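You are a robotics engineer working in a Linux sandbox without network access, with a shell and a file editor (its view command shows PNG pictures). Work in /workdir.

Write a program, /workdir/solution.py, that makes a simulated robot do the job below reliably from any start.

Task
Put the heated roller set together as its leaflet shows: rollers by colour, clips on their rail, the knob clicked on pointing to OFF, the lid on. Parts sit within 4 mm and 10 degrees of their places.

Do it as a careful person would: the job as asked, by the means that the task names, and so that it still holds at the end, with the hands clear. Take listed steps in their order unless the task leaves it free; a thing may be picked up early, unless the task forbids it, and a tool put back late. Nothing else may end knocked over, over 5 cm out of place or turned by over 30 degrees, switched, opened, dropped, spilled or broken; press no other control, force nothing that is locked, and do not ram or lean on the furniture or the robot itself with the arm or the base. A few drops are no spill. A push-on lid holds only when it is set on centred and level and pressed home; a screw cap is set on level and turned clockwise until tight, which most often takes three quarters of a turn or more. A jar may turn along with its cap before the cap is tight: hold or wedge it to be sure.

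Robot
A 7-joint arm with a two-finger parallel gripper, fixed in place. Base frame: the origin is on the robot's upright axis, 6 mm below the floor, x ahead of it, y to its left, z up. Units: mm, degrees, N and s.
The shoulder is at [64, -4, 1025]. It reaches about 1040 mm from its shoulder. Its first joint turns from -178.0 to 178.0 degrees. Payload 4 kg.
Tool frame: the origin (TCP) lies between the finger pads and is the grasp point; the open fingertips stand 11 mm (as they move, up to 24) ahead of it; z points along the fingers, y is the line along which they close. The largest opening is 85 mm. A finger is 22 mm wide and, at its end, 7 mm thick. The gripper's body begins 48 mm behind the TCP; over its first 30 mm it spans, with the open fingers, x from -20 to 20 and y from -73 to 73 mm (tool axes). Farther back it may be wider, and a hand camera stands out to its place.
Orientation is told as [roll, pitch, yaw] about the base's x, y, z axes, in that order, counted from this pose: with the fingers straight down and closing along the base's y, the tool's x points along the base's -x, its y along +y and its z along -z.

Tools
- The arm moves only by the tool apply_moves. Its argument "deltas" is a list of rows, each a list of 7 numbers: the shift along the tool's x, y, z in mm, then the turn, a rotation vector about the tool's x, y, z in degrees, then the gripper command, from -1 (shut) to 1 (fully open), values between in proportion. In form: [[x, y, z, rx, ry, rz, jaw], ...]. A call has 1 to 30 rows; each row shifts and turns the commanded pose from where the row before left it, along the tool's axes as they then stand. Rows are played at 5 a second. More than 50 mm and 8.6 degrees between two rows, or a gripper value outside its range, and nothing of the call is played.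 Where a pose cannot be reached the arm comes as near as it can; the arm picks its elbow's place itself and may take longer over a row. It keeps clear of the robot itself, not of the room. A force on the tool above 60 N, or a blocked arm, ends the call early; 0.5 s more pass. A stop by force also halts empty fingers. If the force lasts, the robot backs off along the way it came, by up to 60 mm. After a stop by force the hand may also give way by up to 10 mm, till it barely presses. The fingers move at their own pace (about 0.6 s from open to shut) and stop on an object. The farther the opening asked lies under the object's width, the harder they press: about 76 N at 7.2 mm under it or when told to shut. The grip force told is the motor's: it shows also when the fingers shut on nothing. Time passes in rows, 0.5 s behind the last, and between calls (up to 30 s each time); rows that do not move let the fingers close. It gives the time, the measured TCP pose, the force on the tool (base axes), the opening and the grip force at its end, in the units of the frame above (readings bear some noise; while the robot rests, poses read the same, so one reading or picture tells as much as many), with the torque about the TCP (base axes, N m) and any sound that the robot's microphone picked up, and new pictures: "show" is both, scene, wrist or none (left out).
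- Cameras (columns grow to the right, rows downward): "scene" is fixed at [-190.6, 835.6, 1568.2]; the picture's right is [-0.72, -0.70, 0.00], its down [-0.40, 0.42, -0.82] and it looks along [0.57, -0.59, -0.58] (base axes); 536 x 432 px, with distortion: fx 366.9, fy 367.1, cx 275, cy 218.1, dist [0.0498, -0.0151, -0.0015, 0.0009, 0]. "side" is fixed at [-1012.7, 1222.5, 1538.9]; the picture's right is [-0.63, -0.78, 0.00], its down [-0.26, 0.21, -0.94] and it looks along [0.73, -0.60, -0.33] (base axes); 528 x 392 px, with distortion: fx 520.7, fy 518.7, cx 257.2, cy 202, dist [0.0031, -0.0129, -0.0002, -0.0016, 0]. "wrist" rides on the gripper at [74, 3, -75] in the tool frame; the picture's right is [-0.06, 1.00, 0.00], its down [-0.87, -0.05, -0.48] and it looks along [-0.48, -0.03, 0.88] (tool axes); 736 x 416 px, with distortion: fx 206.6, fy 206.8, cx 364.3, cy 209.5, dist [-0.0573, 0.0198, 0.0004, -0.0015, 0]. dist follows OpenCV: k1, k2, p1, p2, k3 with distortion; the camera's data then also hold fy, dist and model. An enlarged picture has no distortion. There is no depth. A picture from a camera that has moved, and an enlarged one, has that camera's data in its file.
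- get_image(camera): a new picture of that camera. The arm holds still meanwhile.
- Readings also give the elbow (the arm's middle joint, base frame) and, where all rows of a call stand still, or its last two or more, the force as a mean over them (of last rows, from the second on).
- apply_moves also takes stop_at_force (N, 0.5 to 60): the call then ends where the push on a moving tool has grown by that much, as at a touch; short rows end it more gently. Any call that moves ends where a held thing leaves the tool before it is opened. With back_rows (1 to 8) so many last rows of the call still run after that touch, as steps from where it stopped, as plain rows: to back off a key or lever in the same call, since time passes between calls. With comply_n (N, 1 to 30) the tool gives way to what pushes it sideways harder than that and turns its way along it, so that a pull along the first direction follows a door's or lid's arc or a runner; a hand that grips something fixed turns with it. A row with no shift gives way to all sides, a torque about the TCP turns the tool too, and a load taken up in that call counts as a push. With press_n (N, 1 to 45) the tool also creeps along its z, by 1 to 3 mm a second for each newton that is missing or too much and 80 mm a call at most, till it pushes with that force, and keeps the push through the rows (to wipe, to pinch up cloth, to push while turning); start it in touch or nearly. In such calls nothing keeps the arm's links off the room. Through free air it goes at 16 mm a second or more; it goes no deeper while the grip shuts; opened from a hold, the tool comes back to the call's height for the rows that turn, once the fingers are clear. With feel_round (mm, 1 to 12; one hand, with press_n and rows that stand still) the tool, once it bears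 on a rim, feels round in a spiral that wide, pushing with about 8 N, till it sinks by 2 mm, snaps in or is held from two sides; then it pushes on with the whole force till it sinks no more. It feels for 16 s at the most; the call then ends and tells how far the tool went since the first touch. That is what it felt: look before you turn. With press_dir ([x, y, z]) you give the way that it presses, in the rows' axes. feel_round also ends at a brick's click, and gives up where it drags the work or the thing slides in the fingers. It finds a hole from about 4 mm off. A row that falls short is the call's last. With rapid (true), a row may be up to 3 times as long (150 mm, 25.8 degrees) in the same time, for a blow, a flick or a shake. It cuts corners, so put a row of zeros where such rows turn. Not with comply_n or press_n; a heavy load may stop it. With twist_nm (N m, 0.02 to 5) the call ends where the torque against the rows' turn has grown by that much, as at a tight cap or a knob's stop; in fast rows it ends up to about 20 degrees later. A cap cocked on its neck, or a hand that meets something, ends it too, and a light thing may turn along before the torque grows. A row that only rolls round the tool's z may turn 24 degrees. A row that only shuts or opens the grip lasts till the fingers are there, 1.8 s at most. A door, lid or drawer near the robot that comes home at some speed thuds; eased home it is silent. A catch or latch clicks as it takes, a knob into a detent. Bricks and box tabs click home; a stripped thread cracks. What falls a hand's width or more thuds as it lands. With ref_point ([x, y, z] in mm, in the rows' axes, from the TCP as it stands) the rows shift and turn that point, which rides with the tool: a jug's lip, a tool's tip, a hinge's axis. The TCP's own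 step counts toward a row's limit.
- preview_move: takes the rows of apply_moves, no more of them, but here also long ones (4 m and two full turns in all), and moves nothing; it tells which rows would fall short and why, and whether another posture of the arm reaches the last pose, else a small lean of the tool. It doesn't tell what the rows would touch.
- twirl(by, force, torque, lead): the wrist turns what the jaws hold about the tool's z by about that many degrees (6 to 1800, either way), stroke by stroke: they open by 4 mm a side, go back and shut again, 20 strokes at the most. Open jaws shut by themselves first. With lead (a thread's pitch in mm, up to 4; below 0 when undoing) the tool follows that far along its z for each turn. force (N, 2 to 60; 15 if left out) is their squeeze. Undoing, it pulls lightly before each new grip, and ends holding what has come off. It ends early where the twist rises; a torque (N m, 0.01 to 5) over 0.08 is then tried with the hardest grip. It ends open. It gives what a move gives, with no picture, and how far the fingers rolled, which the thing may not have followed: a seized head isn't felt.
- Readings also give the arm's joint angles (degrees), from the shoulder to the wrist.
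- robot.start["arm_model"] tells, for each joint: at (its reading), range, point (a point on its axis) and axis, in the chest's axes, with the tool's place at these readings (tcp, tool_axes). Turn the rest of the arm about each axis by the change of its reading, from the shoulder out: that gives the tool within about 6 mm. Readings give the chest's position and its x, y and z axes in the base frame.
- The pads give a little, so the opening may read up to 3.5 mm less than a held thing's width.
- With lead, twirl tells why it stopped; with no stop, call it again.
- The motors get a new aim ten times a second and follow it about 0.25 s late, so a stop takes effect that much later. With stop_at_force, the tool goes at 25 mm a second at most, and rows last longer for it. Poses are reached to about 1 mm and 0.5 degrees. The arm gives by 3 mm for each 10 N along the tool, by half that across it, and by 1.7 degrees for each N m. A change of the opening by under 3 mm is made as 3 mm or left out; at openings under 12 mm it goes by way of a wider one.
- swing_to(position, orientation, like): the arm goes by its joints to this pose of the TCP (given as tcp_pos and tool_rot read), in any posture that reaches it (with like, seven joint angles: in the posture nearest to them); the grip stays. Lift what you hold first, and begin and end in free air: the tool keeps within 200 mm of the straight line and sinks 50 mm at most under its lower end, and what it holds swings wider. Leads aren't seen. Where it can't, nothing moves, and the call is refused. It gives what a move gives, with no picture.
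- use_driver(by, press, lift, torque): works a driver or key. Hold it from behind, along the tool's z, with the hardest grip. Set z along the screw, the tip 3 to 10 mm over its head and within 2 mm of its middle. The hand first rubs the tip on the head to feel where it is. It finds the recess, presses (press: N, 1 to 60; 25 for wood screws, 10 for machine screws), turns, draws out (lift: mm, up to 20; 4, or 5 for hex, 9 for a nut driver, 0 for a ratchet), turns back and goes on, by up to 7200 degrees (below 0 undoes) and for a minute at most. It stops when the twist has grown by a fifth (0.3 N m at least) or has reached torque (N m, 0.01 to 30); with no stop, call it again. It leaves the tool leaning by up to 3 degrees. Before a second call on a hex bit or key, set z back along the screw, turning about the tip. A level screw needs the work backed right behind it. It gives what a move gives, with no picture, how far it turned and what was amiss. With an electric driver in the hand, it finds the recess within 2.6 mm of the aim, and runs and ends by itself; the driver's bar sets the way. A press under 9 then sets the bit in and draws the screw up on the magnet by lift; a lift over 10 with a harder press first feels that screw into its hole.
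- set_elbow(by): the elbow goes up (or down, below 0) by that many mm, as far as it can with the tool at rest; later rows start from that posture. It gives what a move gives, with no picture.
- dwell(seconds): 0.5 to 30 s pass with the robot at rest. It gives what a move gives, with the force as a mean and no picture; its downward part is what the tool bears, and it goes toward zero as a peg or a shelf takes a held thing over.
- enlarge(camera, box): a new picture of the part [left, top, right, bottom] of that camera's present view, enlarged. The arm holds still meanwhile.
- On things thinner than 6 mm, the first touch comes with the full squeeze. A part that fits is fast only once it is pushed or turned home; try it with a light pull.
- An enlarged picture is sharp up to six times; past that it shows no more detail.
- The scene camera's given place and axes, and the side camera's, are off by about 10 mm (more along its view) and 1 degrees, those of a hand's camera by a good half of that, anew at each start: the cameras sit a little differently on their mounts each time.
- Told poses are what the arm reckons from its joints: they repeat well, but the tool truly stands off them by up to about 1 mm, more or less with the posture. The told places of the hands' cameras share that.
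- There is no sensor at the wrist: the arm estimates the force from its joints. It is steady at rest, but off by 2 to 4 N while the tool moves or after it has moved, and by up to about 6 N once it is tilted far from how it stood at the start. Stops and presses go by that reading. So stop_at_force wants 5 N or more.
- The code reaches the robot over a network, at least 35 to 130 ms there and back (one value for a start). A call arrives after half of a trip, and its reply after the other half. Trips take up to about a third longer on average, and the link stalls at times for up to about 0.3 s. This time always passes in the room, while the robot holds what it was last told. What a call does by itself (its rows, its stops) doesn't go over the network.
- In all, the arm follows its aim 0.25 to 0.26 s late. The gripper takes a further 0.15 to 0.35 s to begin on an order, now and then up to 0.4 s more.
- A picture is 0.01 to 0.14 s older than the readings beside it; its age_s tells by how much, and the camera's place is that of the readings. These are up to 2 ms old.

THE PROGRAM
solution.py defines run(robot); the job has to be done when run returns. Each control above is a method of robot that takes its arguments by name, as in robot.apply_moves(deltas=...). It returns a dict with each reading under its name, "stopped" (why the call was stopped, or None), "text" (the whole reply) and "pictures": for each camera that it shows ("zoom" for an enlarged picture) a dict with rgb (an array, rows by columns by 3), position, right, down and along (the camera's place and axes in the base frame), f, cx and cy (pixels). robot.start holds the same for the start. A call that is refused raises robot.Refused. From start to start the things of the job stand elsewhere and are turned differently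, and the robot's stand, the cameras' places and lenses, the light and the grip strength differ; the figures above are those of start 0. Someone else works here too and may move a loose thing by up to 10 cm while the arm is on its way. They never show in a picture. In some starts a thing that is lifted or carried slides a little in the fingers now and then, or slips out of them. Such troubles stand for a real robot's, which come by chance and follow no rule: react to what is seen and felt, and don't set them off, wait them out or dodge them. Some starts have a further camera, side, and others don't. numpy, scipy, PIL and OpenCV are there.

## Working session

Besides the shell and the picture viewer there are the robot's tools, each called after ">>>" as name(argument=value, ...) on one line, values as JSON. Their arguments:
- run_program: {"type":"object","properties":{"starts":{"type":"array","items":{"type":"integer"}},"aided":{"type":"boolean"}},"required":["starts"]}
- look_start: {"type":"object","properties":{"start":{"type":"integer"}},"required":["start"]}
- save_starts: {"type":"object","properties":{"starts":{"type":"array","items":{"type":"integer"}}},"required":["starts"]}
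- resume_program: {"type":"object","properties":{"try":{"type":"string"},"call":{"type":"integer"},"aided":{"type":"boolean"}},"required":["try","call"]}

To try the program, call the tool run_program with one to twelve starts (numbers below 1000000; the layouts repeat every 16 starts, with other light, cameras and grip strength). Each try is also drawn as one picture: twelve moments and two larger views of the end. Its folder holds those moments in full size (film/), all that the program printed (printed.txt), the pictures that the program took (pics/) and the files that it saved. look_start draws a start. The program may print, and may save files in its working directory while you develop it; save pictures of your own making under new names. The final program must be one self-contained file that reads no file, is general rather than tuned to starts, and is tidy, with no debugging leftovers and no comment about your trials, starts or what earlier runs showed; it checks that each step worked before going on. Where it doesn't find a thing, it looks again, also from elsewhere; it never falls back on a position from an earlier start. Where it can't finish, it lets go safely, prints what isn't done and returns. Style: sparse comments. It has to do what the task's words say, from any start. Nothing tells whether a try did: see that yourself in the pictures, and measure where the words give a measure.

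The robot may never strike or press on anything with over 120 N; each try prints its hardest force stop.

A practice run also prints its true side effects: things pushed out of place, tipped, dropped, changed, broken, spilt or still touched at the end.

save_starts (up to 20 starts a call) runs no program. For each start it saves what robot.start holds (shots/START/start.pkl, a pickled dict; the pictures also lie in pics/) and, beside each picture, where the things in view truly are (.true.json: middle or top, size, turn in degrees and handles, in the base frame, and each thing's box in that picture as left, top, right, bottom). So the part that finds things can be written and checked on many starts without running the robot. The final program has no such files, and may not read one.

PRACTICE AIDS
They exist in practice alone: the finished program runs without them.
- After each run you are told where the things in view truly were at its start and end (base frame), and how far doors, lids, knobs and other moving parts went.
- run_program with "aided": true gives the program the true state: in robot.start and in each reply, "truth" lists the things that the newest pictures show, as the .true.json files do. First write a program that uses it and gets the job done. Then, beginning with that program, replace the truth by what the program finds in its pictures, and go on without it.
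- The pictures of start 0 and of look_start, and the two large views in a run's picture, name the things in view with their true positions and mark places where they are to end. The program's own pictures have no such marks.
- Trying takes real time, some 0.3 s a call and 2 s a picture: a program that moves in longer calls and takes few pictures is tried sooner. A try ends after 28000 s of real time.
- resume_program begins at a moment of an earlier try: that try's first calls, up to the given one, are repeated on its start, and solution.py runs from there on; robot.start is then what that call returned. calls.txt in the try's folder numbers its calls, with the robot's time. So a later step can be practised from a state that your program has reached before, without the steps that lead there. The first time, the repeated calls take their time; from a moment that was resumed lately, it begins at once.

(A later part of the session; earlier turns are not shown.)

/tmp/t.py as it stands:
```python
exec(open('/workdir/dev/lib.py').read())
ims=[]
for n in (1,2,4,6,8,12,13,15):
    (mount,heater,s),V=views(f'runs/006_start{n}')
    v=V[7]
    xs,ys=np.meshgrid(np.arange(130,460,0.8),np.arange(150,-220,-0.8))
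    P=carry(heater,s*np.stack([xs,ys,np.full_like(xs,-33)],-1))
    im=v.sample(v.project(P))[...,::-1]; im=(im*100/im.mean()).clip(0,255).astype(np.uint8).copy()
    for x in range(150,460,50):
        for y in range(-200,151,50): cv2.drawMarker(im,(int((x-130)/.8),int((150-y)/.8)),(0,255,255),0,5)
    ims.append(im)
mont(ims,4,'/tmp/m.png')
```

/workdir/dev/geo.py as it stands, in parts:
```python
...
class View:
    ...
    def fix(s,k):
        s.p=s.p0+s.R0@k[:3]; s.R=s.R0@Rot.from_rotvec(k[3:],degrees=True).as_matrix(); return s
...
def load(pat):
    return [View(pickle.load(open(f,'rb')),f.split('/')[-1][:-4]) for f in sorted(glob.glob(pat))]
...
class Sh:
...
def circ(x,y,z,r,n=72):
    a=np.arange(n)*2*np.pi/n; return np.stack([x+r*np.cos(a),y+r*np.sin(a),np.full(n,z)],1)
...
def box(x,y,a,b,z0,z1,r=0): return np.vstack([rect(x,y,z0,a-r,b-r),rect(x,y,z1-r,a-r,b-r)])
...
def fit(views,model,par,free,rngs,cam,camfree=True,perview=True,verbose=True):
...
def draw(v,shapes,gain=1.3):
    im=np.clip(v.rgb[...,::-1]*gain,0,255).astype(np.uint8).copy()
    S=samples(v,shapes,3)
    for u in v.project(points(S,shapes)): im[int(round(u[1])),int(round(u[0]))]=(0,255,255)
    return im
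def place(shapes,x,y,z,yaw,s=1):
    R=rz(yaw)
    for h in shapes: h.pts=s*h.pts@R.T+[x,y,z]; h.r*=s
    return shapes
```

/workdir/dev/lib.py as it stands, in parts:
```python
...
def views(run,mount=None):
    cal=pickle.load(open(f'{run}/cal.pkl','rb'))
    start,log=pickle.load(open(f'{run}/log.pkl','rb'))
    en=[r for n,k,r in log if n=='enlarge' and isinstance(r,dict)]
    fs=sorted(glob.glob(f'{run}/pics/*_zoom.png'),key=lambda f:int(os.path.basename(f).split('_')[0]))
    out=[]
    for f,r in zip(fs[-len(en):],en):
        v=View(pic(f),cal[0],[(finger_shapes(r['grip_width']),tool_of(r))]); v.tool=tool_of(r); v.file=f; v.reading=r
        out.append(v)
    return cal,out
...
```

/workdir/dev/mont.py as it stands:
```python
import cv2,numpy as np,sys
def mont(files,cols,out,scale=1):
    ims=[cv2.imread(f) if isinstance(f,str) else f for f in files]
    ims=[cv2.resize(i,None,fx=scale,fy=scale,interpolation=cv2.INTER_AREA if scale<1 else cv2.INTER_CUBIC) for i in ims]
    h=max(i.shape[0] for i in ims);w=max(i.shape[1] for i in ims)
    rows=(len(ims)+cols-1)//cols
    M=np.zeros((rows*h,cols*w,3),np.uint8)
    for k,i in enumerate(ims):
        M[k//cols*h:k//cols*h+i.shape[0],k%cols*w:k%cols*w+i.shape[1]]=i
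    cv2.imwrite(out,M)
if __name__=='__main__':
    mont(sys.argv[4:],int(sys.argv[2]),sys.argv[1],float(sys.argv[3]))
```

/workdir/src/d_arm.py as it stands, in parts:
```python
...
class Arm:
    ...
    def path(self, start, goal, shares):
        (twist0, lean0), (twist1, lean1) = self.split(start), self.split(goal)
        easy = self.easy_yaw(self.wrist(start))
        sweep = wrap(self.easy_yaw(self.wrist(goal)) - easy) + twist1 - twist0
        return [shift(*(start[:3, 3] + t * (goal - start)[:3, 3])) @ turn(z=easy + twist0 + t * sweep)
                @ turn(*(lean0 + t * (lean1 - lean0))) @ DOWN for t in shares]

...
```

View /tmp/m.png

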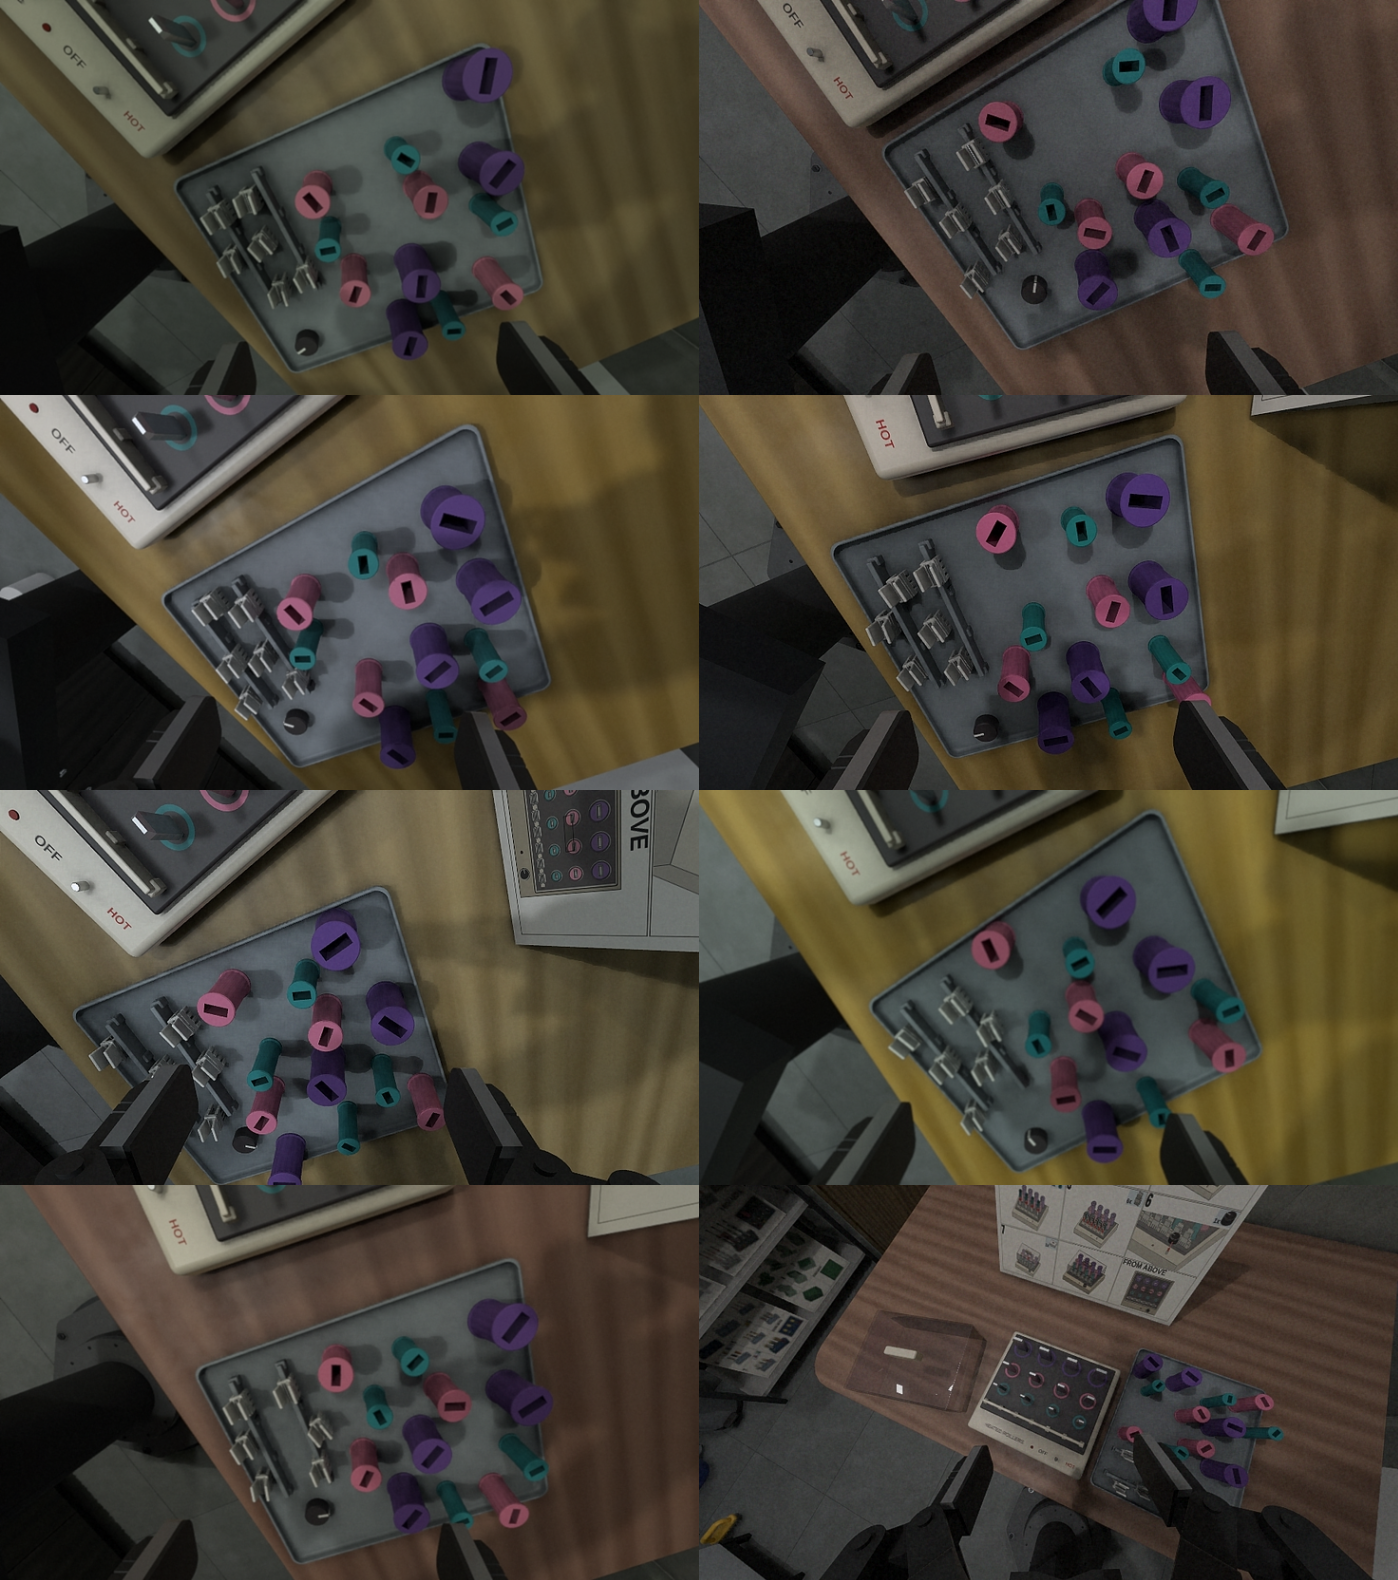

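```bash
cd /workdir && python3 - <<'E'
s=open('dev/lib.py').read()
s=s.replace("""    en=[r for n,k,r in log if n=='enlarge' and isinstance(r,dict)]
""","""    en=[];last=start
    for n,k,r in log:
        if not isinstance(r,dict): continue
        last={**last,**r}
        if n=='enlarge': en.append(last)
""")
open('dev/lib.py','w').write(s)
import pickle
st,log=pickle.load(open('runs/006_start1/log.pkl','rb'))
print([r for n,k,r in log if n=='enlarge'][0])
E
rm /tmp/m.png; python3 /tmp/t.py && echo ok
```

```text
{'stopped': None, 'text': '1.44 times; it has an f, cx and cy of its own', '1.44 times; it has an f, cx and cy of its own': '', 'truth': [{'name': 'roller heater', 'centre': [306.0, 455.0, 721.0], 'size': [230.0, 214.0, 85.0], 'yaw': -48.0, 'tilt': 0, 'foot_top_z': [678.0, 763.0]}, {'name': 'large hair roller', 'centre': [575.0, 325.0, 709.0], 'size': [33.0, 33.0, 55.0], 'yaw': -116.0, 'tilt': 0, 'foot_top_z': [682.0, 737.0]}, {'name': 'large hair roller', 'centre': [536.0, 161.0, 709.0], 'size': [33.0, 33.0, 55.0], 'yaw': -94.0, 'tilt': 0, 'foot_top_z': [682.0, 737.0]}, {'name': 'large hair roller', 'centre': [534.0, 224.0, 709.0], 'size': [33.0, 33.0, 55.0], 'yaw': 96.0, 'tilt': 0, 'foot_top_z': [682.0, 737.0]}, {'name': 'large hair roller', 'centre': [546.0, 387.0, 709.0], 'size': [33.0, 33.0, 55.0], 'yaw': 94.0, 'tilt': 0, 'foot_top_z': [682.0, 737.0]}, {'name': 'medium hair roller', 'centre': [438.0, 287.0, 709.0], 'size': [27.0, 27.0, 55.0], 'yaw': -45.0, 'tilt': 0, 'foot_top_z': [682.0, 737.0]}, {'name': 'medium hair roller', 'centre': [611.0, 221.0, 709.0], 'size': [27.0, 27.0, 55.0], 'yaw': -37.0, 'tilt': 0, 'foot_top_z': [682.0, 737.0]}, {'name': 'medium hair roller', 'centre': [527.0, 297.0, 709.0], 'size': [27.0, 27.0, 55.0], 'yaw': 92.0, 'tilt':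 0, 'foot_top_z': [682.0, 737.0]}, {'name': 'medium hair roller', 'centre': [479.0, 211.0, 709.0], 'size': [27.0, 27.0, 55.0], 'yaw': 79.0, 'tilt': 0, 'foot_top_z': [682.0, 737.0]}, {'name': 'small hair roller', 'centre': [588.0, 286.0, 709.0], 'size': [21.0, 21.0, 55.0], 'yaw': 39.0, 'tilt': 0, 'foot_top_z': [682.0, 737.0]}, {'name': 'small hair roller', 'centre': [453.0, 249.0, 709.0], 'size': [21.0, 21.0, 55.0], 'yaw': 18.0, 'tilt': 0, 'foot_top_z': [682.0, 737.0]}, {'name': 'small hair roller', 'centre': [502.0, 327.0, 709.0], 'size': [21.0, 21.0, 55.0], 'yaw': 157.0, 'tilt': 0, 'foot_top_z': [682.0, 737.0]}, {'name': 'small hair roller', 'centre': [572.0, 182.0, 709.0], 'size': [21.0, 21.0, 55.0], 'yaw': 11.0, 'tilt': 0, 'foot_top_z': [682.0, 737.0]}, {'name': 'roller clip', 'centre': [357.0, 255.0, 702.0], 'size': [20.0, 16.0, 36.0], 'yaw': 119.0, 'tilt': 0, 'foot_top_z': [684.0, 720.0]}, {'name': 'roller clip', 'centre': [368.0, 214.0, 700.0], 'size': [20.0, 16.0, 36.0], 'yaw': 114.0, 'tilt': 0, 'foot_top_z': [682.0, 718.0]}, {'name': 'roller clip', 'centre': [412.0, 185.0, 700.0], 'size': [20.0, 16.0, 36.0], 'yaw': 109.0, 'tilt': 0, 'foot_top_z': [682.0, 718.0]}], 'pictures': {'zoom': {'position': array([ 566.8,  345. , 1105.9]), 'right': array([ 0.5137, -0.858 , -0.0094]), 'down': array([-0.8564, -0.5133,  0.0562]), 'along': array([-0.0531, -0.0208, -0.9984]), 'f': 263.4, 'cx': 365.3, 'cy': 217.3, 'age_s': 0.071}}}
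ok
```

View /tmp/m.png

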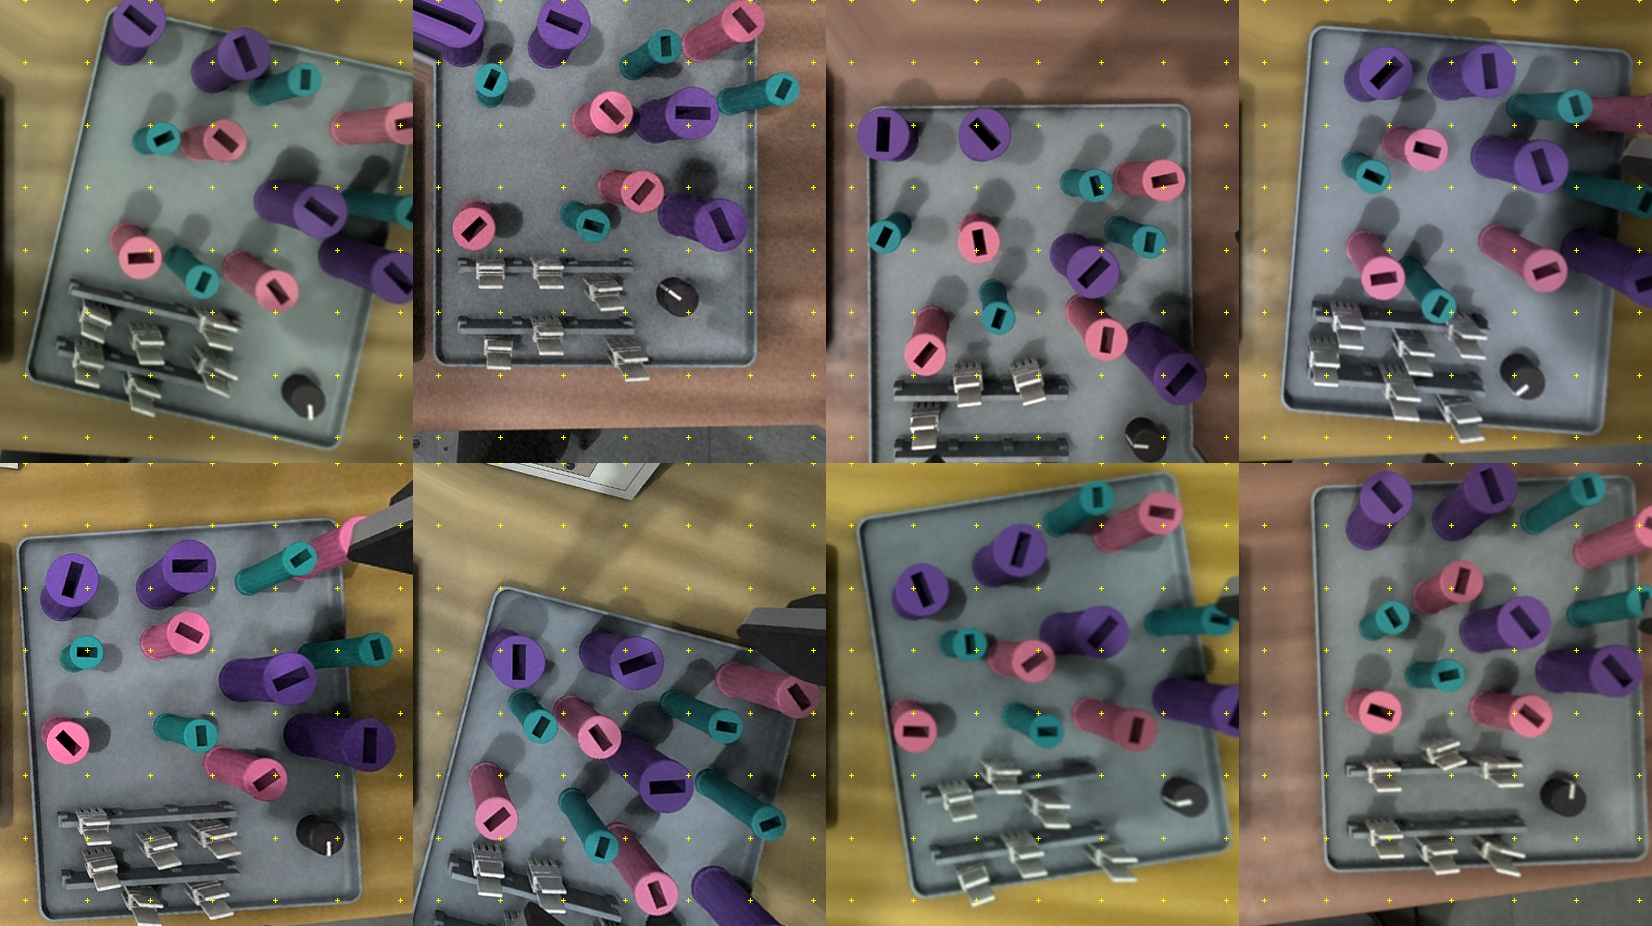

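```bash
cd /workdir && cat dev/geo.py | head -150; ls dev; cat dev/t4.py | head -50
```

```text
import pickle,glob,cv2,numpy as np
from scipy.spatial.transform import Rotation as Rot
from scipy.optimize import least_squares
from scipy import ndimage as ndi
class View:
    def __init__(s,c,name=''):
        s.name=name; s.rgb=c['rgb']; s.f=c['f']; s.c=np.array([c['cx'],c['cy']]); s.fy=c.get('fy',c['f']); s.dist=c.get('dist')
        s.p0=np.array(c['position']); M=np.array([c['right'],c['down'],c['along']]).T
        s.R0=Rot.from_matrix(M).as_matrix(); s.fix(np.zeros(6))
    def fix(s,k):
        s.p=s.p0+s.R0@k[:3]; s.R=s.R0@Rot.from_rotvec(k[3:],degrees=True).as_matrix(); return s
    def project(s,P):
        d=(np.asarray(P,float)-s.p)@s.R; x=d[...,0]/d[...,2]; y=d[...,1]/d[...,2]
        if s.dist is not None:
            k1,k2,p1,p2,k3=s.dist; r2=x*x+y*y; g=1+r2*(k1+r2*(k2+r2*k3))
            x,y=x*g+2*p1*x*y+p2*(r2+2*x*x),y*g+p1*(r2+2*y*y)+2*p2*x*y
        return np.stack([s.f*x+s.c[0],s.fy*y+s.c[1]],-1)
    def ray(s,u):
        u=np.asarray(u,float); d=np.append((u-s.c)/s.f,1); return s.R@d/np.linalg.norm(d)
    def plane(s,o,ex,ey,xr,yr,res):
        X,Y=np.meshgrid(np.arange(xr[0],xr[1],res),np.arange(yr[1],yr[0],-res))
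        u=s.project(o+X[...,None]*ex+Y[...,None]*ey).astype(np.float32)
        return cv2.remap(s.rgb,u[...,0],u[...,1],cv2.INTER_LINEAR)
def load(pat):
    return [View(pickle.load(open(f,'rb')),f.split('/')[-1][:-4]) for f in sorted(glob.glob(pat))]
def rz(a): return Rot.from_euler('z',a,degrees=True).as_matrix()
def ortho(views,o,ex,ey,xr,yr,res,grid=10,gain=1.0):
    out=None
    for v in views:
        im=v.plane(o,ex,ey,xr,yr,res)
        out=im if out is None else np.maximum(out,im)
    out=np.clip(out[...,::-1]*gain,0,255).astype(np.uint8).copy()
    if grid:
        for x in np.arange(np.ceil(xr[0]/grid)*grid,xr[1],grid):
            cv2.putText(out,f'{x:g}',(int((x-xr[0])/res)-8,10),0,0.35,(0,255,255),1)
            for y in np.arange(np.ceil(yr[0]/grid)*grid,yr[1],grid):
                cv2.circle(out,(int(round((x-xr[0])/res)),int(round((yr[1]-y)/res))),1,(0,255,255),-1)
        for y in np.arange(np.ceil(yr[0]/grid)*grid,yr[1],grid):
            cv2.putText(out,f'{y:g}',(0,int((yr[1]-y)/res)+4),0,0.35,(0,255,255),1)
    return out

from scipy.spatial import ConvexHull
CUE={'light':np.ones(3)/3,'dark':-np.ones(3)/3,'purple':np.array([.2,-1,.8]),'pink':np.array([.5,-1,.5]),'teal':np.array([-1,.5,.5])}
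class Sh:
    def __init__(s,pts,cue=None,r=0,solid=True,sign=1):
        s.pts=np.array(pts,float); s.r=r; s.solid=solid
        s.cue=None if cue is None else (np.zeros(3) if cue=='any' else CUE[cue]*sign)
def circ(x,y,z,r,n=72):
    a=np.arange(n)*2*np.pi/n; return np.stack([x+r*np.cos(a),y+r*np.sin(a),np.full(n,z)],1)
def rect(x,y,z,a,b): return np.array([[x-a,y-b,z],[x+a,y-b,z],[x+a,y+b,z],[x-a,y+b,z]])
def box(x,y,a,b,z0,z1,r=0): return np.vstack([rect(x,y,z0,a-r,b-r),rect(x,y,z1-r,a-r,b-r)])
def hidden(cam,P,eq,r):
    d=P-cam; L=np.linalg.norm(d,axis=1)
    a=eq[:,:3]@cam+eq[:,3]-r; b=d@eq[:,:3].T
    t=-a/np.where(abs(b)<1e-9,1e-9,b)
    t0=np.where(b<0,t,0).max(1); t1=np.where(b>=0,t,9).min(1)
    return (t0<t1)&(t0<1-0.6/L)
def samples(v,shapes,sp=5):
    out=[];off=0
    eqs=[np.unique(ConvexHull(s.pts).equations.round(6),axis=0) if s.solid else None for s in shapes]
    H,W=v.rgb.shape[:2]
    for k,s in enumerate(shapes):
        if s.cue is not None and ((s.pts-v.p)@v.R[:,2]).min()>20:
            u=v.project(s.pts); i=cv2.convexHull(u.astype(np.float32),returnPoints=False)[:,0]; j=np.roll(i,-1)
            l=np.linalg.norm(u[j]-u[i],axis=1); c=np.r_[0,np.cumsum(l)]
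            a=np.arange(sp/2,min(c[-1],2e4),sp); e=np.searchsorted(c,a)-1; t=(a-c[e])/l[e]
            ia,ib=i[e],j[e]
            N=np.cross(s.pts[ia]-v.p,s.pts[ib]-v.p); N/=np.linalg.norm(N,axis=1)[:,None]
            N*=np.sign(((s.pts[ia]-s.pts.mean(0))*N).sum(1))[:,None]
            P=s.pts[ia]*(1-t[:,None])+s.pts[ib]*t[:,None]+s.r*N
            uu=v.project(P); ok=(uu>6).all(1)&(uu<[W-7,H-7]).all(1)
            if ok.any():
              for m,eq in enumerate(eqs):
                if eq is not None and m!=k:
                    for dd in(-.6,.6): ok&=~hidden(v.p,P+dd*N+[0,0,.6],eq,shapes[m].r)
            out.append(np.c_[ia+off,ib+off,t,N,np.tile(s.cue,(len(t),1)),np.full(len(t),k)][ok])
        off+=len(s.pts)
    return np.vstack(out)
def points(S,shapes):
    X=np.vstack([s.pts for s in shapes]); r=np.array([s.r for s in shapes])
    return X[S[:,0].astype(int)]*(1-S[:,2:3])+X[S[:,1].astype(int)]*S[:,2:3]+r[S[:,9].astype(int),None]*S[:,3:6]
def find(v,S,shapes,rng):
    P=points(S,shapes); u=v.project(P); n=v.project(P+0.1*S[:,3:6])-u
    X=np.vstack([s.pts for s in shapes]); T=v.project(X[S[:,1].astype(int)])-v.project(X[S[:,0].astype(int)]); T/=np.linalg.norm(T,axis=1)[:,None]
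    n-=T*(n*T).sum(1)[:,None]; n/=np.linalg.norm(n,axis=1)[:,None]
    k=np.arange(-rng-2,rng+2.1,0.5); im=v.rgb.astype(np.float32)
    pr=0
    for d in(-1.5,0,1.5):
        g=(u[:,None]+k[None,:,None]*n[:,None]+d*T[:,None]).astype(np.float32)
        pr=pr+cv2.remap(im,g[...,0],g[...,1],cv2.INTER_LINEAR,borderMode=cv2.BORDER_REPLICATE)/3
    g=ndi.gaussian_filter1d(pr,1.6,axis=1,order=1)*2; m=ndi.gaussian_filter1d(pr,3,axis=1)+12
    cue=S[:,6:9]; rel=g/m
    sc=np.where((cue==0).all(1)[:,None],np.linalg.norm(rel,axis=2)/1.7,-(rel*cue[:,None]).sum(2))
    mag=np.linalg.norm(g,axis=2)
    pk=(mag>=np.roll(mag,1,1))&(mag>np.roll(mag,-1,1))&(abs(k)<=rng)
    w=np.where(pk,sc,0)*np.exp(-0.7*(k/rng)**2); b=w.argmax(1).clip(1,len(k)-2); r=np.arange(len(b))
    a0,a1,a2=mag[r,b-1],mag[r,b],mag[r,b+1]
    off=k[b]+0.25*(a0-a2)/np.minimum(a0-2*a1+a2,-1e-6)
    ok=w[r,b]>0.012
    return S[ok],(u+off[:,None]*n)[ok],n[ok]
def fit(views,model,par,free,rngs,cam,camfree=True,perview=True,verbose=True):
    groups=sorted(set(v.name.split('_')[0] for v in views)); G={g:np.zeros(6) for g in groups}
    for rng in rngs:
        sh=model(par); M=[]
        for v in views:
            v.fix(cam+G[v.name.split('_')[0]]); S=samples(v,sh)
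            if len(S): M.append((v,*find(v,S,sh,rng)))
        def res(x):
            p=dict(par); p.update(zip(free,x)); sh=model(p); n=len(free); c=x[n:n+6] if camfree else cam
            g=x[n+6:].reshape(-1,6); out=[]
            for v,S,u,nn in M:
                v.fix(c+(g[groups.index(v.name.split('_')[0])] if perview else 0)); out.append(((v.project(points(S,sh))-u)*nn).sum(1))
            e=np.concatenate(out); sc=max(0.7,rng/4)
            e=np.sign(e)*sc*np.sqrt(np.log1p((e/sc)**2))
            return np.r_[e,(g*[8,8,8,30,30,30]).ravel(),(x[:n]-x0[:n])*0.3,(x[n:n+6]-cam)*.01]
        x0=np.r_[[par[k] for k in free],cam,np.ravel([G[g] for g in groups])]
        r=least_squares(res,x0,method='lm',max_nfev=5*len(x0)); x=r.x; e=res(x)
        par.update(zip(free,x)); n=len(free)
        if camfree: cam=x[n:n+6]
        G=dict(zip(groups,x[n+6:].reshape(-1,6)))
        if verbose: print(rng,len(e),np.median(abs(e)).round(3),cam.round(2),flush=True)
    print({k:round(float(v),2) for k,v in par.items()}); print({k:v.round(2).tolist() for k,v in G.items()})
    return par,cam
def draw(v,shapes,gain=1.3):
    im=np.clip(v.rgb[...,::-1]*gain,0,255).astype(np.uint8).copy()
    S=samples(v,shapes,3)
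    for u in v.project(points(S,shapes)): im[int(round(u[1])),int(round(u[0]))]=(0,255,255)
    return im
def place(shapes,x,y,z,yaw,s=1):
    R=rz(yaw)
    for h in shapes: h.pts=s*h.pts@R.T+[x,y,z]; h.r*=s
    return shapes
base.py
geo.py
h1.pkl
h2.pkl
lib.py
mont.py
stitch.py
survey.py
t1.py
t2.py
t3.py
t4.py
t5.py
tail.py
from geo import *
from mont import mont
import json
hp,cam=pickle.load(open('h2.pkl','rb')); s=hp['pitch']/56
T=json.load(open('/workdir/shots/0/pics/000_scene.true.json'))['things']
V=load('/workdir/runs/003_start0/trayT_*.pkl')+load('/workdir/runs/003_start0/clip?_*.pkl')+load('/workdir/runs/003_start0/heater[FS]_01.pkl')
for v in V: v.fix(cam)
D={v.name:v for v in V}
def tri(obs):
    A=0;b=0
    for v,u in obs:
        d=v.ray(u);M=np.eye(3)-np.outer(d,d);A=A+M;b=b+M@v.p
    return np.linalg.solve(A,b)
par=dict(z=644,L=60,r0=18,r1=14.5,r2=11.5,a0=12,a1=9,a2=7,b0=4.5,b1=4.,b2=3.5,ft=2.5,fd=1.5)
for i,t in enumerate(T[1:13]): par.update({f'x_{i}':t['centre'][0]-.3,f'y_{i}':t['centre'][1]+.7,f'w_{i}':t['yaw']})
cyl=lambda r,a,b:np.vstack([circ(0,0,a,r,48),circ(0,0,b,r,48)])
def model(p):
    out=[]
    for i in range(12):
        j=i//4;c=['purple','pink','teal'][j];r=p[f'r{j}'];L=p['L']
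        out+=place([Sh(cyl(r,L-p['ft'],L),c),Sh(cyl(r,0,p['ft']),c),Sh(cyl(r-p['fd'],3,L-3),c),Sh(rect(0,0,L,p[f'a{j}'],p[f'b{j}']),'dark',solid=False)],p[f'x_{i}'],p[f'y_{i}'],p['z'],p[f'w_{i}'],s)
    return out
par,_=fit(V,model,par,[k for k in par if '_' in k],[6,4],cam,camfree=False,perview=False,verbose=0)
par,_=fit(V,model,par,list(par),[4,3],cam,camfree=False)
ims=[draw(V[i],model(par)) for i in (9,12)]
v=D['clipF_00']; d=v.ray([532,302]); P=v.p+d*(656-v.p[2])/d[2]; print(P)
par=dict(x=P[0],y=P[1],z=644.2,w=-55,r=13,h=14,p0=2,p1=12.5,pw=1.2,ph=.5)
def model(p):
    return place([Sh(cyl(p['r'],0,p['h']),'dark'),Sh(box((p['p0']+p['p1'])/2,0,(p['p1']-p['p0'])/2,p['pw'],p['h'],p['h']+p['ph']),'light',solid=False)],p['x'],p['y'],p['z'],p['w'],s)
par,_=fit(V[:12],model,par,[k for k in par if k not in('z','pw','ph')],[20,12,8],cam,camfree=False,perview=False,verbose=0)
par,_=fit(V[:12],model,par,list(par),[5,3],cam,camfree=False)
ims+=[draw(V[i],model(par)) for i in (6,)]
V=load('/workdir/runs/003_start0/lid[01].pkl')
for v in V: v.fix(cam)
print('corner top',tri([(V[0],[189,659-416]),(V[1],[890-736,1005-832])]),tri([(V[0],[544,487-416]),(V[1],[1358-736,988-832])]),tri([(V[0],[490,728-416]),(V[1],[1171-736,1186-832])]))
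P=tri([(V[0],[364,571-416]),(V[1],[1142-736,1006-832])]);print(P)
par=dict(x=P[0],y=P[1],z=640,w=-65,a=117,b=92,h=76,ha=35,hb=8,hh=94,r=3,t=2.5)
def model(p):
    return place([Sh(box(0,0,p['a'],p['b'],0,p['h']),'dark',solid=False),Sh(rect(0,0,0,p['a']-p['t'],p['b']-p['t']),'light',solid=False),Sh(box(0,0,p['ha'],p['hb'],p['h']+1,p['hh'],p['r']),'any',p['r'])],p['x'],p['y'],p['z'],p['w'],s)
par,_=fit(V,model,par,[k for k in par if k not in('z','r','t')],[15,8,5,3],cam,camfree=False,perview=False,verbose=0)
ims+=[draw(V[i],model(par)) for i in (0,1)]
c=pickle.load(open('/workdir/runs/003_start0/tray.pkl','rb'))
Rt=Rot.from_euler('xyz',c['rot'],degrees=True).as_matrix()@np.diag([-1,1,-1.])
ims+=[ortho([D['trayT_01'],D['trayT_02'],D['trayT_11'],D['trayT_12']],c['tcp']+11*Rt[:,0],Rt[:,1],Rt[:,2],(-73,73),(-55,25),0.2,gain=2.5)]
mont(ims,2,'/workdir/pics/a.png')
```

```bash
cd /workdir && cat > dev/t6.py <<'E'
import sys; sys.path.insert(0,'/workdir/dev')
from geo import *
from mont import mont
import json
def vs(n,ids):
    mount,heater,s=pickle.load(open(f'/workdir/runs/006_start{n}/cal.pkl','rb'))
    cam=np.r_[mount[:3,3],Rot.from_matrix(mount[:3,:3]).as_rotvec(degrees=True)]
    V=[]
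    for i in ids:
        f=f'/workdir/runs/006_start{n}/pics/{i:03d}_zoom.png'
        d=json.load(open(f[:-4]+'.json')); d['rgb']=cv2.imread(f)[...,::-1].copy()
        V.append(View(d,str(i)).fix(cam))
    return V,cam,heater,s
def rr(a,b,r,z): return np.vstack([circ(sx*(a-r),sy*(b-r),z,r,24) for sx in(-1,1) for sy in(-1,1)])
ims=[]
for n,(x,y,w) in {6:(322,-34,-4.7),8:(282,-57,3.5),15:(322,-20,2)}.items():
    V,cam,H,s=vs(n,(20,23,25))
    P=H@np.r_[x*s,y*s,-46.7*s,1]; w+=np.degrees(np.arctan2(H[1,0],H[0,0]))
    par=dict(x=P[0],y=P[1],w=w,a=128,b=153,h=14,r=10,t=3,rx=-37,ry0=-75,ry1=-120,rl=70,rw=2.5,rh=24.5)
    def model(p):
        return place([Sh(rr(p['a'],p['b'],p['r'],p['h']),'any',solid=False),Sh(rr(p['a']-p['t'],p['b']-p['t'],p['r']-p['t'],p['h']),'dark',solid=False)]+
          [Sh(box(p['rx'],p[k],p['rl'],p['rw'],4.5,p['rh']),'dark') for k in('ry0','ry1')],p['x'],p['y'],P[2],p['w'],s)
    par,_=fit(V,model,par,['x','y','w'],[8,4],cam,camfree=False,perview=False,verbose=0)
    par,_=fit(V,model,par,list(par),[6,4,2.5],cam,camfree=False,perview=False,verbose=0)
    ims+=[draw(V[i],model(par)) for i in (0,1)]
mont(ims,2,'/tmp/m.png')
E
python3 dev/t6.py | grep "'x'" | sed -n '2~2p'; python3 dev/mont.py /tmp/l.png 3 0.65 runs/006_start{1,2,6,8,12,13,15}/pics/028_zoom.png runs/006_start{1,2,6,8,12}/pics/030_zoom.png
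```

```text
{'x': 532.46, 'y': 358.17, 'w': -40.95, 'a': 127.04, 'b': 153.37, 'h': 14.74, 'r': 3.01, 't': 2.11, 'rx': -38.81, 'ry0': -71.65, 'ry1': -119.71, 'rl': 73.35, 'rw': 1.05, 'rh': 23.84}
{'x': 328.29, 'y': 402.73, 'w': -38.56, 'a': 127.38, 'b': 152.34, 'h': 14.07, 'r': 10.24, 't': 0.07, 'rx': -37.8, 'ry0': -72.02, 'ry1': -120.37, 'rl': 69.46, 'rw': 0.62, 'rh': 21.21}
{'x': 584.19, 'y': 236.61, 'w': -61.45, 'a': 127.79, 'b': 152.99, 'h': 12.7, 'r': 10.53, 't': 0.1, 'rx': -38.0, 'ry0': -71.2, 'ry1': -119.5, 'rl': 69.14, 'rw': -0.11, 'rh': 24.37}
```

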